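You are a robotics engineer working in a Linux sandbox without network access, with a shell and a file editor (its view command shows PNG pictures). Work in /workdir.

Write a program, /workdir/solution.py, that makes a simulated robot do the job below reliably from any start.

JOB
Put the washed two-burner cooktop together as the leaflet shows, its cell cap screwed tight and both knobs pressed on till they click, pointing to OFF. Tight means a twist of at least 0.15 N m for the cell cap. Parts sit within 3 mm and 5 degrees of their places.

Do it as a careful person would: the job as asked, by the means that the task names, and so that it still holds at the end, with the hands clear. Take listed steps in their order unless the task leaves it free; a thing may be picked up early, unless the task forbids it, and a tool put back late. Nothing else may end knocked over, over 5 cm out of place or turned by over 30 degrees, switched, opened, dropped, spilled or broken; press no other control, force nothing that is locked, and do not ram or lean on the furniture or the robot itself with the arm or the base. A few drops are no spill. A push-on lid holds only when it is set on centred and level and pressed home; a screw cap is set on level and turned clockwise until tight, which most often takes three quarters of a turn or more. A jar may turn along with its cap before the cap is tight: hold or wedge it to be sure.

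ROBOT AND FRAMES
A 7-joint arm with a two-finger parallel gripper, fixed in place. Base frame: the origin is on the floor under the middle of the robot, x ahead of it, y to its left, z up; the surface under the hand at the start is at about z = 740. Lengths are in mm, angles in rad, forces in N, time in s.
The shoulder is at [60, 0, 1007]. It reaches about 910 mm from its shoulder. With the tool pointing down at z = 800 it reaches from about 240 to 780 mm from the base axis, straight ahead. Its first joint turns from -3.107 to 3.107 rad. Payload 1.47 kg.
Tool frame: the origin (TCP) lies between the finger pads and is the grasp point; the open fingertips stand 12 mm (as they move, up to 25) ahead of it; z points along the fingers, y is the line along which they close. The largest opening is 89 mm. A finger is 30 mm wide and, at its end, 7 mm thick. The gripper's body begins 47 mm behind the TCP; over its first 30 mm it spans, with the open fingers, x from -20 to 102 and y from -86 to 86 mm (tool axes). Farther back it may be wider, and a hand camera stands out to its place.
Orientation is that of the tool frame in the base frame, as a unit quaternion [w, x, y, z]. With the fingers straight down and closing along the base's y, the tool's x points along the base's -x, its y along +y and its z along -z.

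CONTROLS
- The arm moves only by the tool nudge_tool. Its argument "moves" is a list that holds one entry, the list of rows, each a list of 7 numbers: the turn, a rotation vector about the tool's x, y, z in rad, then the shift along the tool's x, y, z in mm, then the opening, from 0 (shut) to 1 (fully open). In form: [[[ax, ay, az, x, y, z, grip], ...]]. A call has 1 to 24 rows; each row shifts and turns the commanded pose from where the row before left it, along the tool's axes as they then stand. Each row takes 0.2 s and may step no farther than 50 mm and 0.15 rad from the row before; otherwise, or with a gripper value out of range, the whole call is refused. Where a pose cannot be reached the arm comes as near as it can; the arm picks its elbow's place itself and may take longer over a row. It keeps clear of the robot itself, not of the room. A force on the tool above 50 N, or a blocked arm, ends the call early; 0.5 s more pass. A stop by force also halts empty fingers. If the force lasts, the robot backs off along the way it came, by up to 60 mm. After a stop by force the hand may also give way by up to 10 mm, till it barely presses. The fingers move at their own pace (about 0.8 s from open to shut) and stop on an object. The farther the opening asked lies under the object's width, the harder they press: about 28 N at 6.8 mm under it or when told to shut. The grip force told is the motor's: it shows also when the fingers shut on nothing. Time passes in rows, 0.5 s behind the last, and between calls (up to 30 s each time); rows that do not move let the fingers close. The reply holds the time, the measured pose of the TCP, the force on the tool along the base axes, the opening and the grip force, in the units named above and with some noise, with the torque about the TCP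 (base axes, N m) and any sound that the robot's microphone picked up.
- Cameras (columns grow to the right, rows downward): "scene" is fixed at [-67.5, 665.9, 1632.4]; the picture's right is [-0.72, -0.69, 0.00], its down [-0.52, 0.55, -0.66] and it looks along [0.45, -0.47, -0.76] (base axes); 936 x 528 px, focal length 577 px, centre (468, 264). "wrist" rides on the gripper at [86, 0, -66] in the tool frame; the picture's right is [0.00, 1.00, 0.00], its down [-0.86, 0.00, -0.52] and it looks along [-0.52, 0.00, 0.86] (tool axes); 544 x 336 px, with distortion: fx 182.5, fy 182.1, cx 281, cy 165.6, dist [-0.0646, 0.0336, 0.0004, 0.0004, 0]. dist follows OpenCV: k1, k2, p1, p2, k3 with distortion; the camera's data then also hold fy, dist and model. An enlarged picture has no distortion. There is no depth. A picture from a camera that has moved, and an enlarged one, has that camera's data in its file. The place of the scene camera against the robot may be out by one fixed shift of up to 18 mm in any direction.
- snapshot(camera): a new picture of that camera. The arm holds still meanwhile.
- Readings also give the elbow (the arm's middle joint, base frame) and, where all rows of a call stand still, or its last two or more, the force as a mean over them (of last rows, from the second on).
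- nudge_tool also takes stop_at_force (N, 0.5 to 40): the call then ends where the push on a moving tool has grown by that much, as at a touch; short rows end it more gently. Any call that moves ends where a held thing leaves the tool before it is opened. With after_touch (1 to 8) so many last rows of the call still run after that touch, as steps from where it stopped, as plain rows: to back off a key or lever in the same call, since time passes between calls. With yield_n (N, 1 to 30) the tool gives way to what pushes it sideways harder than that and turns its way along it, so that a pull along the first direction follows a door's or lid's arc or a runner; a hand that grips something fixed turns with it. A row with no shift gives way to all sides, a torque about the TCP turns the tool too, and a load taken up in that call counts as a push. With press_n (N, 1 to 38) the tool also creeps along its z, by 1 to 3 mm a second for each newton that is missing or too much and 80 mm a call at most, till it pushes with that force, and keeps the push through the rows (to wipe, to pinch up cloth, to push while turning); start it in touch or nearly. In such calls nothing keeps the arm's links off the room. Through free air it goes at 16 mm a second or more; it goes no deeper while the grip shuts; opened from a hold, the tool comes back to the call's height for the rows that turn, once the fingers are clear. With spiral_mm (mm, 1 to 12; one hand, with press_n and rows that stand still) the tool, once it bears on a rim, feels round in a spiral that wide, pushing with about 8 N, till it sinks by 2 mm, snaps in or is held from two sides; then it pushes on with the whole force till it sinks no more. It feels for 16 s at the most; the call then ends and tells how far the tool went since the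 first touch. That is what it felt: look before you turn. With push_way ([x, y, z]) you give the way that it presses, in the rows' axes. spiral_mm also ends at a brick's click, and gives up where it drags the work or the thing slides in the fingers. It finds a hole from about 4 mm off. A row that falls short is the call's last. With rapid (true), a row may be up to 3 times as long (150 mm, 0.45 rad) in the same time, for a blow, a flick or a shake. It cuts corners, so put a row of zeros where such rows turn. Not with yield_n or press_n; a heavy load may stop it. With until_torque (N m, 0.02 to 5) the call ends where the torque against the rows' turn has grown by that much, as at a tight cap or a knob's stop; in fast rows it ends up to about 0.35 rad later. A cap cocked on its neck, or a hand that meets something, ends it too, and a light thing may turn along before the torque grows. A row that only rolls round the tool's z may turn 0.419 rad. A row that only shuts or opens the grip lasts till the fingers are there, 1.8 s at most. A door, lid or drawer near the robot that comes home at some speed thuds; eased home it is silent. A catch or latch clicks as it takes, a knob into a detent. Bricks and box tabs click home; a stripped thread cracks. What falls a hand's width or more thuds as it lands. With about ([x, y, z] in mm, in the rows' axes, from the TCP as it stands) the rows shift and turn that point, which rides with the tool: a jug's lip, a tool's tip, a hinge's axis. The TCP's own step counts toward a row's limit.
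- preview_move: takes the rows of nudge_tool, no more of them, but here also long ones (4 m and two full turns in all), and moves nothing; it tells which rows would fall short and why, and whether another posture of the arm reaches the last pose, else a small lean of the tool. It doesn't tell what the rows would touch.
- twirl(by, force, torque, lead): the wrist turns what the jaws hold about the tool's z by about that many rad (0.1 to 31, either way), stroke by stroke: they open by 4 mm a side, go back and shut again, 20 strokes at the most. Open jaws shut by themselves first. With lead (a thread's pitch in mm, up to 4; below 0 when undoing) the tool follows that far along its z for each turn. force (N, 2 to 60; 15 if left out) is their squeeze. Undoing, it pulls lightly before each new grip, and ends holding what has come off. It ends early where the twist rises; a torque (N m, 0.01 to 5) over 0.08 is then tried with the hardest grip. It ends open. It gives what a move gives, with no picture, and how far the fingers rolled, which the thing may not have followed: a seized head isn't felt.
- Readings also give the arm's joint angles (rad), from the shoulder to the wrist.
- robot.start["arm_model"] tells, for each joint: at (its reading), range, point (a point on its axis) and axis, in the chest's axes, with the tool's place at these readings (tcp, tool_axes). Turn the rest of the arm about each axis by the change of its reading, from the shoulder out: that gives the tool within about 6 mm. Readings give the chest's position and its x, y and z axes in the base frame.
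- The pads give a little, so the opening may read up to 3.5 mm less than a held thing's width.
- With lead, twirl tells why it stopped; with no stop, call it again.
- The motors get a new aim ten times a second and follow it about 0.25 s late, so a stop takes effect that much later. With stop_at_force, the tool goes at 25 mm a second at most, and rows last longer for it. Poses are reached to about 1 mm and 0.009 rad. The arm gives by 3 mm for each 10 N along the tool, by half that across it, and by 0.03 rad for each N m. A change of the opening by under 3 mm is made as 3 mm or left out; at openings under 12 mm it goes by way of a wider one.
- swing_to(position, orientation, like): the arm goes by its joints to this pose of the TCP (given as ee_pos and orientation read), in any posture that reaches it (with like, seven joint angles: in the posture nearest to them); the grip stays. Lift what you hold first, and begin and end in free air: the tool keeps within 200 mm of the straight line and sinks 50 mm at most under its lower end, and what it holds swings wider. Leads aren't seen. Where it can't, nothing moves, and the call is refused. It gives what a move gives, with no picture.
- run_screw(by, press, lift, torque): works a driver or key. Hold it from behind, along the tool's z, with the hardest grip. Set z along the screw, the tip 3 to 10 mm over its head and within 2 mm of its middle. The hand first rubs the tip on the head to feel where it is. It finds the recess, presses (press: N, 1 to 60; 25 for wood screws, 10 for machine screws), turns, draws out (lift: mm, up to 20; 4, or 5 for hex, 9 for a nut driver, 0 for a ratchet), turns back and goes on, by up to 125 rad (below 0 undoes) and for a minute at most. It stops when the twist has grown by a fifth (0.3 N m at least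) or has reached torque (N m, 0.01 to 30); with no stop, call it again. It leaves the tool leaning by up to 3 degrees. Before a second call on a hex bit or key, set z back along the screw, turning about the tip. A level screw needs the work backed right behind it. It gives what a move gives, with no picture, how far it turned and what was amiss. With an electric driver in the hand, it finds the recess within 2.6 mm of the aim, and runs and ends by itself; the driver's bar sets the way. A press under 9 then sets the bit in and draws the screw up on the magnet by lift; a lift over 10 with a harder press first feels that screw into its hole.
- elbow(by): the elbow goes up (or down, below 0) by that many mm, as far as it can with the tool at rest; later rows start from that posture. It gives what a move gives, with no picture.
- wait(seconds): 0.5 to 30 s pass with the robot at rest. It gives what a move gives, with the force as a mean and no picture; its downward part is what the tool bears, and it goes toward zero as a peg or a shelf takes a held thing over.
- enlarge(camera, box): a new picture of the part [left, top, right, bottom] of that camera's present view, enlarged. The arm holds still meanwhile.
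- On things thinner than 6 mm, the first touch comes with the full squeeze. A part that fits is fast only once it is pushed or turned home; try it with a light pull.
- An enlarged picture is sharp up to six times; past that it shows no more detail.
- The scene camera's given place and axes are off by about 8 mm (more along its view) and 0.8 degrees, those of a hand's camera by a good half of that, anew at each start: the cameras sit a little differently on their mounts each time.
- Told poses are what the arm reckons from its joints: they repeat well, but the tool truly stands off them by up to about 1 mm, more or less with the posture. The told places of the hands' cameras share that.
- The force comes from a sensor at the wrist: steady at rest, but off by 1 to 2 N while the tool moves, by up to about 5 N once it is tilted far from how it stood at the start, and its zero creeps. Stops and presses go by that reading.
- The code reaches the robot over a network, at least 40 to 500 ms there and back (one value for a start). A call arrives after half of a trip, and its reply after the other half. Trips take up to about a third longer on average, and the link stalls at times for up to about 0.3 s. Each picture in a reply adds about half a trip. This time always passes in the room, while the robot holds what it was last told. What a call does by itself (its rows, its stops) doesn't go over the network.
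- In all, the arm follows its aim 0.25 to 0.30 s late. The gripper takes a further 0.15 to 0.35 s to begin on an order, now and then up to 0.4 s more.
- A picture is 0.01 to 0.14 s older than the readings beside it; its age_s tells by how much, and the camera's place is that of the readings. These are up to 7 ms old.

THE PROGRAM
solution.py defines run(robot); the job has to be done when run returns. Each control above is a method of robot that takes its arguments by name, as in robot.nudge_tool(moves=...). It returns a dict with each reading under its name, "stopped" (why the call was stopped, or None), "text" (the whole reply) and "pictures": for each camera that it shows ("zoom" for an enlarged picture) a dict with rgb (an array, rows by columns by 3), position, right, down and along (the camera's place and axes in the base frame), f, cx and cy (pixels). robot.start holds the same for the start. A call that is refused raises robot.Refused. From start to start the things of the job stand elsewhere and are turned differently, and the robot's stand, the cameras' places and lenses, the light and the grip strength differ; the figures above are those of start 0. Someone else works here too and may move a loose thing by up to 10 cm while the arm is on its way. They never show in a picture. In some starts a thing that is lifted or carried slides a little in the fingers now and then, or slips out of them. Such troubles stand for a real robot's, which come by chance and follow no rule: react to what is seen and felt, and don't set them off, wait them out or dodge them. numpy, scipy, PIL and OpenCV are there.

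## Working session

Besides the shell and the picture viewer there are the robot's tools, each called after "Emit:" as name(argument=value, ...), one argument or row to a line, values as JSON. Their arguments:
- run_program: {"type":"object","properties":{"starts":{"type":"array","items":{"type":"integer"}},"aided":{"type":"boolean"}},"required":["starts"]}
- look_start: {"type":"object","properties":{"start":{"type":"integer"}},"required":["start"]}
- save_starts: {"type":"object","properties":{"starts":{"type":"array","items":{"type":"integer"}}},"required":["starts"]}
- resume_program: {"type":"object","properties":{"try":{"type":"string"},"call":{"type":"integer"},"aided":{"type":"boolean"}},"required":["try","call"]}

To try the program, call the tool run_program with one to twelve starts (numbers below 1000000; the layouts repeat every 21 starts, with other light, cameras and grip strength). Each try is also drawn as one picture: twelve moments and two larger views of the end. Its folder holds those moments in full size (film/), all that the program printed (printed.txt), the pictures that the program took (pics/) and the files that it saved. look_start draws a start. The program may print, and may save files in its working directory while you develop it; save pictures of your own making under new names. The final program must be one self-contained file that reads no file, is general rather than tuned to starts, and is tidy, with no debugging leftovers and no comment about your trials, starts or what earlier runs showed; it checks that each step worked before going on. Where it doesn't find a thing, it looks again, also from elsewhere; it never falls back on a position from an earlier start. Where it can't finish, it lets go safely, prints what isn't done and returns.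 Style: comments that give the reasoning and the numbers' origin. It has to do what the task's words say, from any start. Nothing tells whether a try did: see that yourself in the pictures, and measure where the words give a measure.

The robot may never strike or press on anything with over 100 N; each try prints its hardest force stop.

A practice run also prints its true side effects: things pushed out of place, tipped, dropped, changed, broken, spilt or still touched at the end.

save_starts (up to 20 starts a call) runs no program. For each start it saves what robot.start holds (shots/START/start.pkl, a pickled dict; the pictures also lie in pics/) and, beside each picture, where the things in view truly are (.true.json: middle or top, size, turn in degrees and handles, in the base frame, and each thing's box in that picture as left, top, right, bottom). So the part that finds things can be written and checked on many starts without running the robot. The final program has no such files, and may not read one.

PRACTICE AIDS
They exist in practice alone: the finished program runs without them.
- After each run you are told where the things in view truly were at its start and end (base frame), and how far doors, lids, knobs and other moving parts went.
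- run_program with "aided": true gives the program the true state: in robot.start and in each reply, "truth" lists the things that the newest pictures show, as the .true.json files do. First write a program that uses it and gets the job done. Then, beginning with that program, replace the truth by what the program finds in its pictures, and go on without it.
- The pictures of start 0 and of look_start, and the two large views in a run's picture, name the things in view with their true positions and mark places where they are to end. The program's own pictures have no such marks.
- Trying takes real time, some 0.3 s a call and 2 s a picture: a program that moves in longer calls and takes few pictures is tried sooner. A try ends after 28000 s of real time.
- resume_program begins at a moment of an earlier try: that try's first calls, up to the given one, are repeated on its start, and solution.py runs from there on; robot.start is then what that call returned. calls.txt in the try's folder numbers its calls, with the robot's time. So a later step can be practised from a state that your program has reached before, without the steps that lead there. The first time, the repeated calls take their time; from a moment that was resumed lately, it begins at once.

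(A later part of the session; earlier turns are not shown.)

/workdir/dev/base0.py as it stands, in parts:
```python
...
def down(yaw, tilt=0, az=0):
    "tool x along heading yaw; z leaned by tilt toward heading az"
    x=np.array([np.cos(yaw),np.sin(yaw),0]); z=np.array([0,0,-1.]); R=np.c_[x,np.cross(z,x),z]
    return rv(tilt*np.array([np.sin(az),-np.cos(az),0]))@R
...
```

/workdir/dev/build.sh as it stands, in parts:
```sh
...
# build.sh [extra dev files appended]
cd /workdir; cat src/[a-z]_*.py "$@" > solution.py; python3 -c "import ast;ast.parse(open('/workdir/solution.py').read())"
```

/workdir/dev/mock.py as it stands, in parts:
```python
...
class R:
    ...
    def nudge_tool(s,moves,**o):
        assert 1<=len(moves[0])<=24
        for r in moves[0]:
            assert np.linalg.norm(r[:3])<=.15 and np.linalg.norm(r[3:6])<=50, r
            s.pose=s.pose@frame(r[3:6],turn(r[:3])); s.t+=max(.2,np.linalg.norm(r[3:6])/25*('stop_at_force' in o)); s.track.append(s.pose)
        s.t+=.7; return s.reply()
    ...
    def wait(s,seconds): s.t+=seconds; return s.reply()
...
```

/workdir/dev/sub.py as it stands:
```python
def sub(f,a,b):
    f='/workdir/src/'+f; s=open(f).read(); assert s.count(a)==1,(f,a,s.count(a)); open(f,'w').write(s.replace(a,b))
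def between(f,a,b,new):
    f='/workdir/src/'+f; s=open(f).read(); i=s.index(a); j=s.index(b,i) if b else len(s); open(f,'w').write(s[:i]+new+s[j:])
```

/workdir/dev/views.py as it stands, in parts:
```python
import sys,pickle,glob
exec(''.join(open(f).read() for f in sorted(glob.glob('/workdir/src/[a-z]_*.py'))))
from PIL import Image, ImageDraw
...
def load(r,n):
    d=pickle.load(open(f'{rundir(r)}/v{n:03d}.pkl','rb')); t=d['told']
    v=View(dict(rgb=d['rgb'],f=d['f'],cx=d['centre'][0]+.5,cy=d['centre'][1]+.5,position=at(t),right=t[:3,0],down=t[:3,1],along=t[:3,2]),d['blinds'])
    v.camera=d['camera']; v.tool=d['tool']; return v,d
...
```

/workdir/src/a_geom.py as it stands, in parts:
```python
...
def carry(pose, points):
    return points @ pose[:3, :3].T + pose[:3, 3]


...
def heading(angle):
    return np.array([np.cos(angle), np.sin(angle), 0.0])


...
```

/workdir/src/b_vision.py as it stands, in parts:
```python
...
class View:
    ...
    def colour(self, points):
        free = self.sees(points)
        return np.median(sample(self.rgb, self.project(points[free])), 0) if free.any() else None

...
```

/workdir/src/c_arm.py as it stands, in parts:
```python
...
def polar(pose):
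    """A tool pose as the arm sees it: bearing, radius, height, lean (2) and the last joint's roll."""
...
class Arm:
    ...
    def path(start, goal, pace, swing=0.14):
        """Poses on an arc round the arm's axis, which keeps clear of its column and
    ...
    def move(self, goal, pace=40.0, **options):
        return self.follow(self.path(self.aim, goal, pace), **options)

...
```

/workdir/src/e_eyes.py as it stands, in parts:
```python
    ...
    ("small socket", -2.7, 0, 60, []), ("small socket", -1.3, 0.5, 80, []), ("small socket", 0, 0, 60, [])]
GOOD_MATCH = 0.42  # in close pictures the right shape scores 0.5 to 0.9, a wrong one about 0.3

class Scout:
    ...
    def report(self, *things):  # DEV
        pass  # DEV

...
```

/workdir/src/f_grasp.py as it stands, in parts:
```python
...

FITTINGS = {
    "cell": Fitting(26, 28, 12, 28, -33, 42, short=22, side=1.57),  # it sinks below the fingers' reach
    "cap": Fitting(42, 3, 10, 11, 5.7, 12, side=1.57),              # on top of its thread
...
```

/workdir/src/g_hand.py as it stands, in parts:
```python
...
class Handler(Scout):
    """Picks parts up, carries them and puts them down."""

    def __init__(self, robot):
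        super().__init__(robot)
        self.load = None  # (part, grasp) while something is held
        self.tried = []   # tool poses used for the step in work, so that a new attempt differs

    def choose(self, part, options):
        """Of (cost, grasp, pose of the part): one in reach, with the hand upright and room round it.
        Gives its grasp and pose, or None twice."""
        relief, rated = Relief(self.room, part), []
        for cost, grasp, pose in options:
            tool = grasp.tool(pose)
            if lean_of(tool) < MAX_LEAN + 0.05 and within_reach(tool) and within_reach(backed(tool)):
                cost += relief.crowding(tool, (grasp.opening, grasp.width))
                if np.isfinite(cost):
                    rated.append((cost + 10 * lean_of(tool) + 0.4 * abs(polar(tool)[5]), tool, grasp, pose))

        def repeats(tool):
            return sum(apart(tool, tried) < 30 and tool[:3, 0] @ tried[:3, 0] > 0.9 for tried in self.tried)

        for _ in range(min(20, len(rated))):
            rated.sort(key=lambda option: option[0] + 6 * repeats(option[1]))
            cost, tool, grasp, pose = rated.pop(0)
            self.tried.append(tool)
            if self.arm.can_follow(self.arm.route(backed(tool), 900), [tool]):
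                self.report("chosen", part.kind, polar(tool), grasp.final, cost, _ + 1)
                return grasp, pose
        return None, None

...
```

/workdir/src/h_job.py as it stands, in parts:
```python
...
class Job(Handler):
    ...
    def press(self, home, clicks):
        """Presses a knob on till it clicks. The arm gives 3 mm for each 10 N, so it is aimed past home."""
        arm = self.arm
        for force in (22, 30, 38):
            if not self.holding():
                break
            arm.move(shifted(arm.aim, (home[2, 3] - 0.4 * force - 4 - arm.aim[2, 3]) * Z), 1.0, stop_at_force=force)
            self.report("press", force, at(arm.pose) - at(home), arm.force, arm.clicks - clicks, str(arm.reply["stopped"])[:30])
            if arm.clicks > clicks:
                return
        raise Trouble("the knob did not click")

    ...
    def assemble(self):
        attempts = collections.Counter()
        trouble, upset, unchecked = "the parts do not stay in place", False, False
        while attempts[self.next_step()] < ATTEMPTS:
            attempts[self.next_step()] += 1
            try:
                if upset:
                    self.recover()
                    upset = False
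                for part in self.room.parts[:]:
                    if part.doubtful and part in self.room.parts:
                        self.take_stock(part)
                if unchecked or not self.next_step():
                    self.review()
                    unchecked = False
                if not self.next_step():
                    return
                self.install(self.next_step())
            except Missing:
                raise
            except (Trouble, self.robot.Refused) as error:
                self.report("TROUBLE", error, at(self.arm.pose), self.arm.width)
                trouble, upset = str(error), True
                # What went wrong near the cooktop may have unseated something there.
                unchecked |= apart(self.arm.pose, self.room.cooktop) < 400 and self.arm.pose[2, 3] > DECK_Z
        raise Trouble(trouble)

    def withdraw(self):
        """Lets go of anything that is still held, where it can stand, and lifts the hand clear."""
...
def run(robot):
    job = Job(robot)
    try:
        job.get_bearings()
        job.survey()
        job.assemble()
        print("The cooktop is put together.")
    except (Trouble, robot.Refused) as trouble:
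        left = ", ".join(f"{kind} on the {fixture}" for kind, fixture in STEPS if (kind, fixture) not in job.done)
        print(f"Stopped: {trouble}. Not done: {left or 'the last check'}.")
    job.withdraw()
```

```bash
cd /workdir && tail -n 60 solution.py; ls runs | tail -20; ls runs/031*; cat runs/031*/printed.txt | head -60; head -5 runs/031*/calls.txt; grep -n twirl runs/030_start44/calls.txt runs/031*/calls.txt
```

```text
def run(robot):
    r = robot.start
    print(r["stopped"], r["ee_pos"], r["gripper_width"])
    r = robot.nudge_tool(moves=[[[0, 0, 0, 0, 0, 0, 0]]])
    r = robot.wait(seconds=1)
    print("shut", r["gripper_width"], r["wrist_torque"], r["joint angles"][6])
    for i in range(14):
        robot.nudge_tool(moves=[[[0, 0, 0.012, 0, 0, 0, 0]] * 2])
        r = robot.wait(seconds=0.5)
        print("cw", r["wrist_torque"][2], r["joint angles"][6], end="; ")
        if abs(r["wrist_torque"][2]) > 0.35:
            break
    print()
    for i in range(22):
        robot.nudge_tool(moves=[[[0, 0, -0.012, 0, 0, 0, 0]] * 2])
        r = robot.wait(seconds=0.5)
        print("ccw", r["wrist_torque"][2], r["joint angles"][6], end="; ")
027_start34
027_start35
027_start36
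027_start37
027_start38
028_start37
029_start37
030_start39
030_start40
030_start41
030_start42
030_start43
030_start44
030_start45
030_start46
030_start47
030_start48
030_start49
030_start50
031_start44
calls.txt
film
film.png
printed.txt
solution.py
the twist at the wrist rose to the torque asked for [610.3, 0.0, 845.3] 61.9
shut 42.1 [-0.07, 0.02, 0.0] 2.101
cw 0.25 2.119; cw 0.22 2.14; cw 0.37 2.157; 
ccw -0.18 2.154; ccw -0.19 2.133; ccw -0.22 2.112; ccw -0.22 2.089; ccw -0.25 2.063; ccw -0.19 2.042; ccw -0.22 2.018; ccw -0.22 1.993; ccw -0.19 1.967; ccw -0.16 1.95; ccw -0.18 1.929; ccw -0.17 1.906; ccw -0.15 1.88; ccw -0.16 1.862; ccw -0.13 1.836; ccw -0.12 1.813; ccw -0.12 1.792; ccw -0.11 1.768; ccw -0.08 1.744; ccw -0.06 1.719; ccw -0.05 1.695; ccw -0.05 1.676; 1 3.2 s swing_to
2 4.0 s nudge_tool
3 4.1 s enlarge
4 10.4 s nudge_tool
5 11.3 s elbow
runs/030_start44/calls.txt:132:132 341.0 s twirl
runs/031_start44/calls.txt:132:132 341.0 s twirl
```

```bash
cd /workdir && cat > solution.py <<'EOF'
def run(robot):
    def heard(r):
        return [l for l in r["text"].split("\n") if "heard" in l]
    for torque in (0.3, 0.4, 0.5):
        r = robot.twirl(by=3, force=25, torque=torque, lead=3)
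        print("twirl", torque, r["fingers rolled"], r["stopped"], r["ee_pos"], heard(r))
        robot.nudge_tool(moves=[[[0, 0, 0, 0, 0, 0, 0]]])
        r = robot.wait(seconds=1)
        print("shut", r["gripper_width"], r["wrist_torque"], r["joint angles"][6])
        for i in range(5):
            robot.nudge_tool(moves=[[[0, 0, -0.012, 0, 0, 0, 0]] * 2])
            r = robot.wait(seconds=0.5)
            print("ccw", r["wrist_torque"][2], r["joint angles"][6], heard(r), end="; ")
        print()
        robot.nudge_tool(moves=[[[0, 0, 0, 0, 0, 0, 0.66]]])
EOF
```

```text
(no output)
```

Emit:
resume_program(
  try="030_start44",
  call=132,
)

```text
start 44: the program ran to its end; ended at 429 s after 42 calls; force stops 0; side effects: none; picture: runs/032_start44/film.png
truly, at the start (base frame, mm): drip ring middle [645.0, 413.0, 748.0], turned 165.0 degrees; large burner cup middle [218.0, -8.0, 756.0], turned -180.0 degrees; large flame ring middle [310.0, 220.0, 748.0], turned 142.0 degrees; large flame cover middle [269.0, -210.0, 747.0], turned -176.0 degrees; pot stand middle [331.0, 423.0, 773.0], turned -42.0 degrees; drip ring middle [587.0, -459.0, 748.0], turned 171.0 degrees; small burner cup middle [312.0, 127.0, 756.0], turned 110.0 degrees; small flame ring middle [311.0, 5.0, 748.0], turned 26.0 degrees; small flame cover middle [213.0, 169.0, 747.0], turned 62.0 degrees; pot stand middle [355.0, -445.0, 773.0], turned -41.0 degrees; igniter cell middle [252.0, 632.0, 765.0], turned 46.0 degrees; control knob middle [336.0, 452.0, 753.0], turned -118.0 degrees; control knob middle [514.0, -623.0, 753.0], turned 77.0 degrees; cell cap middle [255.0, -615.0, 751.0], turned 158.0 degrees
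truly, at the end (base frame, mm): drip ring middle [645.0, 413.0, 748.0], turned 165.0 degrees; large burner cup middle [218.0, -8.0, 756.0], turned -180.0 degrees; large flame ring middle [310.0, 220.0, 748.0], turned 142.0 degrees; large flame cover middle [269.0, -210.0, 747.0], turned -176.0 degrees; pot stand middle [331.0, 423.0, 773.0], turned -42.0 degrees; drip ring middle [587.0, -459.0, 748.0], turned 171.0 degrees; small burner cup middle [312.0, 127.0, 756.0], turned 110.0 degrees; small flame ring middle [311.0, 5.0, 748.0], turned 26.0 degrees; small flame cover middle [213.0, 169.0, 747.0], turned 62.0 degrees; pot stand middle [355.0, -445.0, 773.0], turned -41.0 degrees; control knob middle [336.0, 452.0, 753.0], turned -118.0 degrees; control knob middle [514.0, -623.0, 753.0], turned 77.0 degrees; cell cap middle [610.0, 0.0, 826.0], turned -126.0 degrees; two-burner cooktop middle [515.0, -15.0, 786.0], turned -90.0 degrees; leaflet middle [876.0, -98.0, 873.0], turned -79.0 degrees
twirl 0.3 0.017 the twist at the wrist rose to the torque asked for [610.9, 0.6, 845.6] []
shut 41.0 [-0.09, 0.01, -0.06] 2.309
ccw -0.19 2.293 []; ccw -0.17 2.269 []; ccw -0.2 2.248 []; ccw -0.22 2.231 []; ccw -0.26 2.208 []; 
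twirl 0.4 0.017 the twist at the wrist rose to the torque asked for [610.9, 0.5, 845.8] []
shut 41.0 [-0.05, 0.06, 0.02] 2.351
ccw -0.27 2.34 []; ccw -0.17 2.314 []; ccw -0.21 2.29 []; ccw -0.22 2.265 []; ccw -0.2 2.248 []; 
twirl 0.5 0.332 the twist at the wrist rose to the torque asked for [612.0, 0.4, 845.8] []
shut 41.0 [-0.06, 0.04, 0.04] 2.723
ccw -0.22 2.709 []; ccw -0.24 2.684 []; ccw -0.2 2.662 []; ccw -0.24 2.644 []; ccw -0.2 2.62 [];
```

```bash
cd /workdir && cat > solution.py <<'EOF'
def run(robot):
    def cap():
        r = robot.snapshot(camera="wrist")
        t = r["truth"]
        if isinstance(t, dict):
            t = [x for v in t.values() for x in (v if isinstance(v, list) else [v])]
        return [str(x)[:230] for x in t if "cap" in str(x)][:1]
    print(cap())
    for torque in (0.3, 0.45, 0.6):
        r = robot.twirl(by=3, force=25, torque=torque, lead=3)
        print("twirl", torque, r["fingers rolled"], r["stopped"], r["wrist_torque"], [l for l in r["text"].split("\n") if "heard" in l], cap())
    robot.nudge_tool(moves=[[[0, 0, 0, 0, 0, 0, 0]]])
    for i in range(10):
        robot.nudge_tool(moves=[[[0, 0, -0.02, 0, 0, 0, 0]] * 4])
        r = robot.wait(seconds=0.5)
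        print("ccw", r["wrist_torque"][2], r["joint angles"][6], cap())
EOF
```

```text
(no output)
```

Emit:
resume_program(
  try="030_start44",
  call=132,
  aided=true,
)

```text
start 44: the program ran to its end; ended at 410 s after 38 calls; force stops 0; side effects: hob cell cap is still touched; picture: runs/033_start44/film.png
truly, at the start (base frame, mm): drip ring middle [645.0, 413.0, 748.0], turned 165.0 degrees; large burner cup middle [218.0, -8.0, 756.0], turned -180.0 degrees; large flame ring middle [310.0, 220.0, 748.0], turned 142.0 degrees; large flame cover middle [269.0, -210.0, 747.0], turned -176.0 degrees; pot stand middle [331.0, 423.0, 773.0], turned -42.0 degrees; drip ring middle [587.0, -459.0, 748.0], turned 171.0 degrees; small burner cup middle [312.0, 127.0, 756.0], turned 110.0 degrees; small flame ring middle [311.0, 5.0, 748.0], turned 26.0 degrees; small flame cover middle [213.0, 169.0, 747.0], turned 62.0 degrees; pot stand middle [355.0, -445.0, 773.0], turned -41.0 degrees; igniter cell middle [252.0, 632.0, 765.0], turned 46.0 degrees; control knob middle [336.0, 452.0, 753.0], turned -118.0 degrees; control knob middle [514.0, -623.0, 753.0], turned 77.0 degrees; cell cap middle [255.0, -615.0, 751.0], turned 158.0 degrees
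truly, at the end (base frame, mm): large burner cup middle [218.0, -8.0, 756.0], turned -180.0 degrees; large flame ring middle [310.0, 220.0, 748.0], turned 142.0 degrees; large flame cover middle [269.0, -210.0, 747.0], turned -176.0 degrees; pot stand middle [331.0, 423.0, 773.0], turned -42.0 degrees; drip ring middle [587.0, -459.0, 748.0], turned 171.0 degrees; small burner cup middle [312.0, 127.0, 756.0], turned 110.0 degrees; small flame ring middle [311.0, 5.0, 748.0], turned 26.0 degrees; small flame cover middle [213.0, 169.0, 747.0], turned 62.0 degrees; pot stand middle [355.0, -445.0, 773.0], turned -41.0 degrees; control knob middle [336.0, 452.0, 753.0], turned -118.0 degrees; control knob middle [514.0, -623.0, 753.0], turned 77.0 degrees; cell cap middle [610.0, 0.0, 827.0], turned -83.0 degrees; two-burner cooktop middle [515.0, -15.0, 786.0], turned -90.0 degrees; leaflet middle [876.0, -98.0, 873.0], turned -79.0 degrees
["{'name': 'cell cap', 'centre': [610.0, 0.0, 826.0], 'size': [42.0, 42.0, 22.0], 'yaw': -129.0, 'tilt': 0, 'foot_top_z': [815.0, 837.0]}"]
twirl 0.3 0.017 the twist at the wrist rose to the torque asked for [-0.07, 0.03, 0.0] [] ["{'name': 'cell cap', 'centre': [610.0, 0.0, 826.0], 'size': [42.0, 42.0, 22.0], 'yaw': -132.0, 'tilt': 0, 'foot_top_z': [815.0, 837.0]}"]
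twirl 0.45 0.017 the twist at the wrist rose to the torque asked for [-0.05, 0.04, 0.0] [] ["{'name': 'cell cap', 'centre': [610.0, 0.0, 826.0], 'size': [42.0, 42.0, 22.0], 'yaw': -132.0, 'tilt': 0, 'foot_top_z': [815.0, 837.0]}"]
twirl 0.6 0.157 the twist at the wrist rose to the torque asked for [-0.02, 0.05, -0.01] [] ["{'name': 'cell cap', 'centre': [610.0, 0.0, 826.0], 'size': [42.0, 42.0, 22.0], 'yaw': -129.0, 'tilt': 0, 'foot_top_z': [815.0, 837.0]}"]
ccw -0.21 2.665 ["{'name': 'cell cap', 'centre': [610.0, 0.0, 826.0], 'size': [42.0, 42.0, 22.0], 'yaw': -124.0, 'tilt': 0, 'foot_top_z': [815.0, 837.0]}"]
ccw -0.18 2.594 ["{'name': 'cell cap', 'centre': [610.0, 0.0, 826.0], 'size': [42.0, 42.0, 22.0], 'yaw': -120.0, 'tilt': 0, 'foot_top_z': [815.0, 837.0]}"]
ccw -0.14 2.515 ["{'name': 'cell cap', 'centre': [610.0, 0.0, 826.0], 'size': [42.0, 42.0, 22.0], 'yaw': -115.0, 'tilt': 0, 'foot_top_z': [815.0, 837.0]}"]
ccw -0.07 2.443 ["{'name': 'cell cap', 'centre': [610.0, 0.0, 826.0], 'size': [42.0, 42.0, 22.0], 'yaw': -111.0, 'tilt': 0, 'foot_top_z': [815.0, 837.0]}"]
ccw -0.05 2.367 ["{'name': 'cell cap', 'centre': [610.0, 0.0, 827.0], 'size': [42.0, 42.0, 22.0], 'yaw': -106.0, 'tilt': 0, 'foot_top_z': [816.0, 838.0]}"]
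ccw -0.02 2.292 ["{'name': 'cell cap', 'centre': [610.0, 0.0, 827.0], 'size': [42.0, 42.0, 22.0], 'yaw': -101.0, 'tilt': 0, 'foot_top_z': [816.0, 838.0]}"]
ccw -0.02 2.213 ["{'name': 'cell cap', 'centre': [610.0, 0.0, 827.0], 'size': [42.0, 42.0, 22.0], 'yaw': -97.0, 'tilt': 0, 'foot_top_z': [816.0, 838.0]}"]
ccw -0.01 2.133 ["{'name': 'cell cap', 'centre': [610.0, 0.0, 827.0], 'size': [42.0, 42.0, 22.0], 'yaw': -92.0, 'tilt': 0, 'foot_top_z': [816.0, 838.0]}"]
ccw 0.0 2.066 ["{'name': 'cell cap', 'centre': [610.0, 0.0, 827.0], 'size': [42.0, 42.0, 22.0], 'yaw': -87.0, 'tilt': 0, 'foot_top_z': [816.0, 838.0]}"]
ccw -0.03 1.991 ["{'name': 'cell cap', 'centre': [610.0, 0.0, 827.0], 'size': [42.0, 42.0, 22.0], 'yaw': -83.0, 'tilt': 0, 'foot_top_z': [816.0, 838.0]}"]
```

```bash
cd /workdir && cp -r src /tmp/src_033 && python3 - <<'EOF'
import sys; sys.path.insert(0,'dev')
from sub import *
sub('g_hand.py','''            cost, tool, grasp, pose = rated.pop(0)
''','''            _, tool, grasp, pose = rated.pop(0)
''')
sub('g_hand.py','''self.report("chosen", part.kind, polar(tool), grasp.final, cost, _ + 1)''','''self.report("chosen", part.kind, polar(tool), grasp.final, _, 1)''')
sub('g_hand.py','''    """Picks parts up, carries them and puts them down."""
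''','''    """Picks parts up, carries them and puts them down.

    The force reading is off by up to 2 N in motion, so a touch is taken at 4 to 9 N,
    the more the faster the move.
    """
''')
sub('e_eyes.py','''GOOD_MATCH = 0.42  # in close pictures the right shape scores 0.5 to 0.9, a wrong one about 0.3''',
 '''GOOD_MATCH = 0.42  # of the right shape over half the edges agree, of a wrong one about a third''')
sub('f_grasp.py','''FITTINGS = {
''','''# The widths and heights follow from the outlines: each burner part rests on the one before it.
FITTINGS = {
''')
sub('h_job.py','''        """Presses a knob on till it clicks. The arm gives 3 mm for each 10 N, so it is aimed past home."""''',
'''        """Presses a knob on till it clicks; a push fit takes up to 30 N. The arm gives
        3 mm for each 10 N, so it is aimed past home."""''')
sub('h_job.py','''                self.report("TROUBLE", error, at(self.arm.pose), self.arm.width)
''','''                self.report("TROUBLE", error, at(self.arm.pose), self.arm.width)
                print(f"Trying again: {error}.")
''')
sub('h_job.py','''        print(f"Stopped: {trouble}. Not done: {left or 'the last check'}.")
    job.withdraw()
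''','''        print(f"Stopped: {trouble}. Not done: {left or 'the last check'}.")
    finally:
        job.withdraw()
''')
EOF
cat > dev/final.py <<'EOF'
import glob,re,ast
s=''.join(open(f).read() for f in sorted(glob.glob('/workdir/src/[a-z]_*.py')))
lines=[l for l in s.split('\n') if not l.strip().startswith('self.report(') and not l.endswith('# DEV')]
s='\n'.join(lines)
s=re.sub(r'\n+(# -{10,} [a-z])',r'\n\n\n\1',s)
s=re.sub(r'\n{3,}(    def )',r'\n\n\1',s)
s=s.rstrip('\n')+'\n'
ast.parse(s); assert 'report' not in s
open('/workdir/solution.py','w').write(s)
print(len(s.split('\n')),'lines; longest',max(map(len,s.split('\n'))))
for i,l in enumerate(s.split('\n'),1):
    if len(l)>120: print(i,len(l),l)
# unused names
t=ast.parse(s)
for fn in ast.walk(t):
    if isinstance(fn,ast.FunctionDef):
        st={n.id for n in ast.walk(fn) if isinstance(n,ast.Name) and isinstance(n.ctx,ast.Store)}|{a.arg for a in fn.args.args}
        ld={n.id for n in ast.walk(fn) if isinstance(n,ast.Name) and isinstance(n.ctx,ast.Load)}
        u=st-ld-{'_','self'}
        if u: print('unused in',fn.name,u)
names={n.name for n in ast.walk(t) if isinstance(n,(ast.FunctionDef,ast.ClassDef))}|{n.id for st in t.body if isinstance(st,ast.Assign) for n in ast.walk(st) if isinstance(n,ast.Name) and isinstance(n.ctx,ast.Store)}|{n.attr for n in ast.walk(t) if isinstance(n,ast.Attribute) and isinstance(n.ctx,ast.Store)}
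used={n.id for n in ast.walk(t) if isinstance(n,ast.Name) and isinstance(n.ctx,ast.Load)}|{n.attr for n in ast.walk(t) if isinstance(n,ast.Attribute) and isinstance(n.ctx,ast.Load)}
print('never used:',names-used)
EOF
python3 dev/final.py; grep -n "open(\|pickle\|import " solution.py; python3 - <<'EOF'
import glob,pickle,json
seen={}
for d in sorted(glob.glob('/workdir/shots/*'),key=lambda p:int(p.split('/')[-1]) if p.split('/')[-1].isdigit() else -1):
    try: s=pickle.load(open(d+'/start.pkl','rb'))
    except Exception as e: continue
    f=glob.glob(d+'/pics/*scene.true.json')
    t=json.load(open(f[0])) if f else []
    t=t if isinstance(t,list) else t.get('things',[])
    ck=[(x['centre'],x.get('yaw'),x.get('foot_top_z')) for x in t if 'cooktop' in x['name']]
    print(d.split('/')[-1],s['chest position'],s['ee_pos'],ck)
EOF
```

```text
1871 lines; longest 121
571 121         return view.colour(carry(pose, np.array([radius * heading(a) + height * Z for a in np.arange(24) * np.pi / 12])))
never used: {'run'}
8:import collections
9:import functools
10:import itertools
12:import cv2
13:import numpy as np
14:from scipy.linalg import eigvalsh
15:from scipy.optimize import least_squares
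16:from scipy.spatial.transform import Rotation
0 [0.0, -0.0, 1007.0] [418.9, -77.1, 1055.3] [([565.0, -15.0, 786.0], -90.0, [740.0, 833.0])]
1 [-0.0, 0.2, 1006.9] [408.8, 41.9, 1072.4] [([515.0, -15.0, 786.0], -90.0, [740.0, 833.0])]
2 [-0.0, 0.0, 1006.8] [446.9, -282.4, 1050.1] [([515.0, -15.0, 786.0], -90.0, [740.0, 833.0])]
3 [0.0, 0.2, 1007.1] [431.4, 66.7, 1111.7] [([515.0, 85.0, 786.0], -90.0, [740.0, 833.0])]
4 [-0.0, -0.1, 1006.9] [404.5, -204.9, 1117.0] [([515.0, -15.0, 786.0], -90.0, [740.0, 833.0])]
5 [-0.1, 0.0, 1007.0] [173.6, -501.0, 1048.5] []
6 [0.0, -0.0, 1007.0] [392.1, 246.0, 1104.7] [([565.0, -15.0, 786.0], -90.0, [740.0, 833.0])]
7 [-0.1, -0.0, 1007.2] [367.6, -278.3, 1100.5] [([515.0, -15.0, 786.0], -90.0, [740.0, 833.0])]
8 [-0.1, -0.0, 1006.9] [453.5, -49.8, 1094.8] [([515.0, -15.0, 786.0], -90.0, [740.0, 833.0])]
9 [-0.2, -0.1, 1006.9] [412.9, -120.0, 1063.2] [([515.0, 85.0, 786.0], -90.0, [740.0, 833.0])]
10 [-0.0, 0.0, 1007.2] [436.4, -44.2, 1036.2] [([515.0, -15.0, 786.0], -90.0, [740.0, 833.0])]
11 [-0.0, -0.1, 1006.9] [454.5, -166.4, 1039.7] [([515.0, -15.0, 786.0], -90.0, [740.0, 833.0])]
12 [-0.1, 0.1, 1007.0] [395.0, -136.9, 1077.8] [([515.0, -15.0, 786.0], -90.0, [740.0, 833.0])]
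13 [0.0, 0.2, 1007.1] [363.5, -286.4, 1082.7] [([515.0, -15.0, 786.0], -90.0, [740.0, 833.0])]
14 [0.0, 0.0, 1007.1] [391.4, -324.2, 1078.0] []
15 [-0.1, -0.0, 1007.2] [491.2, -38.9, 1028.4] [([515.0, -15.0, 786.0], -90.0, [740.0, 833.0])]
16 [0.0, 0.1, 1006.8] [387.8, 229.4, 1107.6] [([515.0, 85.0, 786.0], -90.0, [740.0, 833.0])]
17 [0.1, -0.0, 1007.0] [258.2, -275.2, 1122.9] []
18 [-0.1, -0.0, 1007.1] [400.3, -70.5, 1064.3] [([515.0, -15.0, 786.0], -90.0, [740.0, 833.0])]
19 [0.1, -0.0, 1007.1] [282.0, -327.7, 1080.0] []
20 [0.2, 0.2, 1006.9] [201.6, -392.4, 1049.8] []
21 [-0.0, 0.2, 1006.9] [454.6, 197.1, 1047.1] [([565.0, -15.0, 786.0], -90.0, [740.0, 833.0])]
22 [-0.0, 0.2, 1007.0] [344.9, 156.1, 1082.8] [([515.0, -15.0, 786.0], -90.0, [740.0, 833.0])]
42 [0.0, 0.0, 1006.9] [274.5, -312.0, 1116.8] []
```

```bash
cd /workdir && python3 - <<'EOF'
import sys; sys.path.insert(0,'dev')
from sub import *
sub('b_vision.py','''        return view.colour(carry(pose, np.array([radius * heading(a) + height * Z for a in np.arange(24) * np.pi / 12])))
''','''        circle = np.array([radius * heading(a) + height * Z for a in np.arange(24) * np.pi / 12])
        return view.colour(carry(pose, circle))
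''')
EOF
python3 dev/final.py; cp solution.py /tmp/final_A.py; grep -n -B3 -A3 "^# ----" solution.py | head -90; sed -n '/^class Scout/,/def travel/p' solution.py
```

```text
1872 lines; longest 120
never used: {'run'}
29-    """A search of the whole table found nothing, so a further attempt is of no use."""
30-
31-
32:# ---------------------------------------------------------------- geometry
33-
34-def turn(vector):
35-    return Rotation.from_rotvec(vector).as_matrix()
--
113-    return (enter < leave) & (leave > 0) & (enter < 1)
114-
115-
116:# ------------------------------------------------------------------ shapes
117-
118-BLACK, STEEL, YELLOW, BLUE = range(4)
119-
--
268-}
269-
270-
271:# ------------------------------------------------------------------ vision
272-
273-def edge_field(log_image):
274-    """Edge direction per pixel, as (cos, sin) of its double angle, of length 0 to 1.
--
629-    return found
630-
631-
632:# --------------------------------------------------------------------- arm
633-
634-def fingertip(width):
635-    """How far the tips stand ahead of the TCP: 12 mm when open, up to 25 on their 55 mm links."""
--
869-        return self.look(carry(pose, np.array(rim)))
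870-
871-
872:# ------------------------------------------------------- what stands where
873-
874-DECK_Z = TABLE_Z + 75.0
875-# Fixtures in the cooktop's own axes (x to the back, where OFF is), as measured in pictures.
--
1044-                   if self.depth(points, margin) > -0.5)
1045-
1046-
1047:# --------------------------------------------------- finding and measuring
1048-
1049-LOOK_DOWN = 0.54  # the lean at which the hand camera looks straight down
1050-# Bearing and radius of the table patches that are searched, each about 380 x 600 mm.
--
1299-        return view.edges(thing.shape, thing.pose)[2] < 0.35
1300-
1301-
1302:# ------------------------------------------------------------ ways to hold
1303-
1304-class Fitting:
1305-    """How a part is held and seated. Heights on the part count from its foot.
--
1445-    return grasps
1446-
1447-
1448:# ---------------------------------------------------------------- handling
1449-
1450-class Handler(Scout):
1451-    """Picks parts up, carries them and puts them down.
--
1650-            part.pose = upright([*at(pose)[:2], self.room.table()], yaw_of(pose))
1651-
1652-
1653:# --------------------------------------------------------------------- job
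1654-
1655-STEPS = [("cell", "holder"), ("cap", "holder"),
1656-         ("drip ring", "large socket"), ("drip ring", "small socket"),
class Scout:
    """Moves the hand about the room and finds out where things are."""

    def __init__(self, robot):
        self.robot = robot
        self.arm = Arm(robot)
        self.room = Room()

    def travel(self, goal):
```

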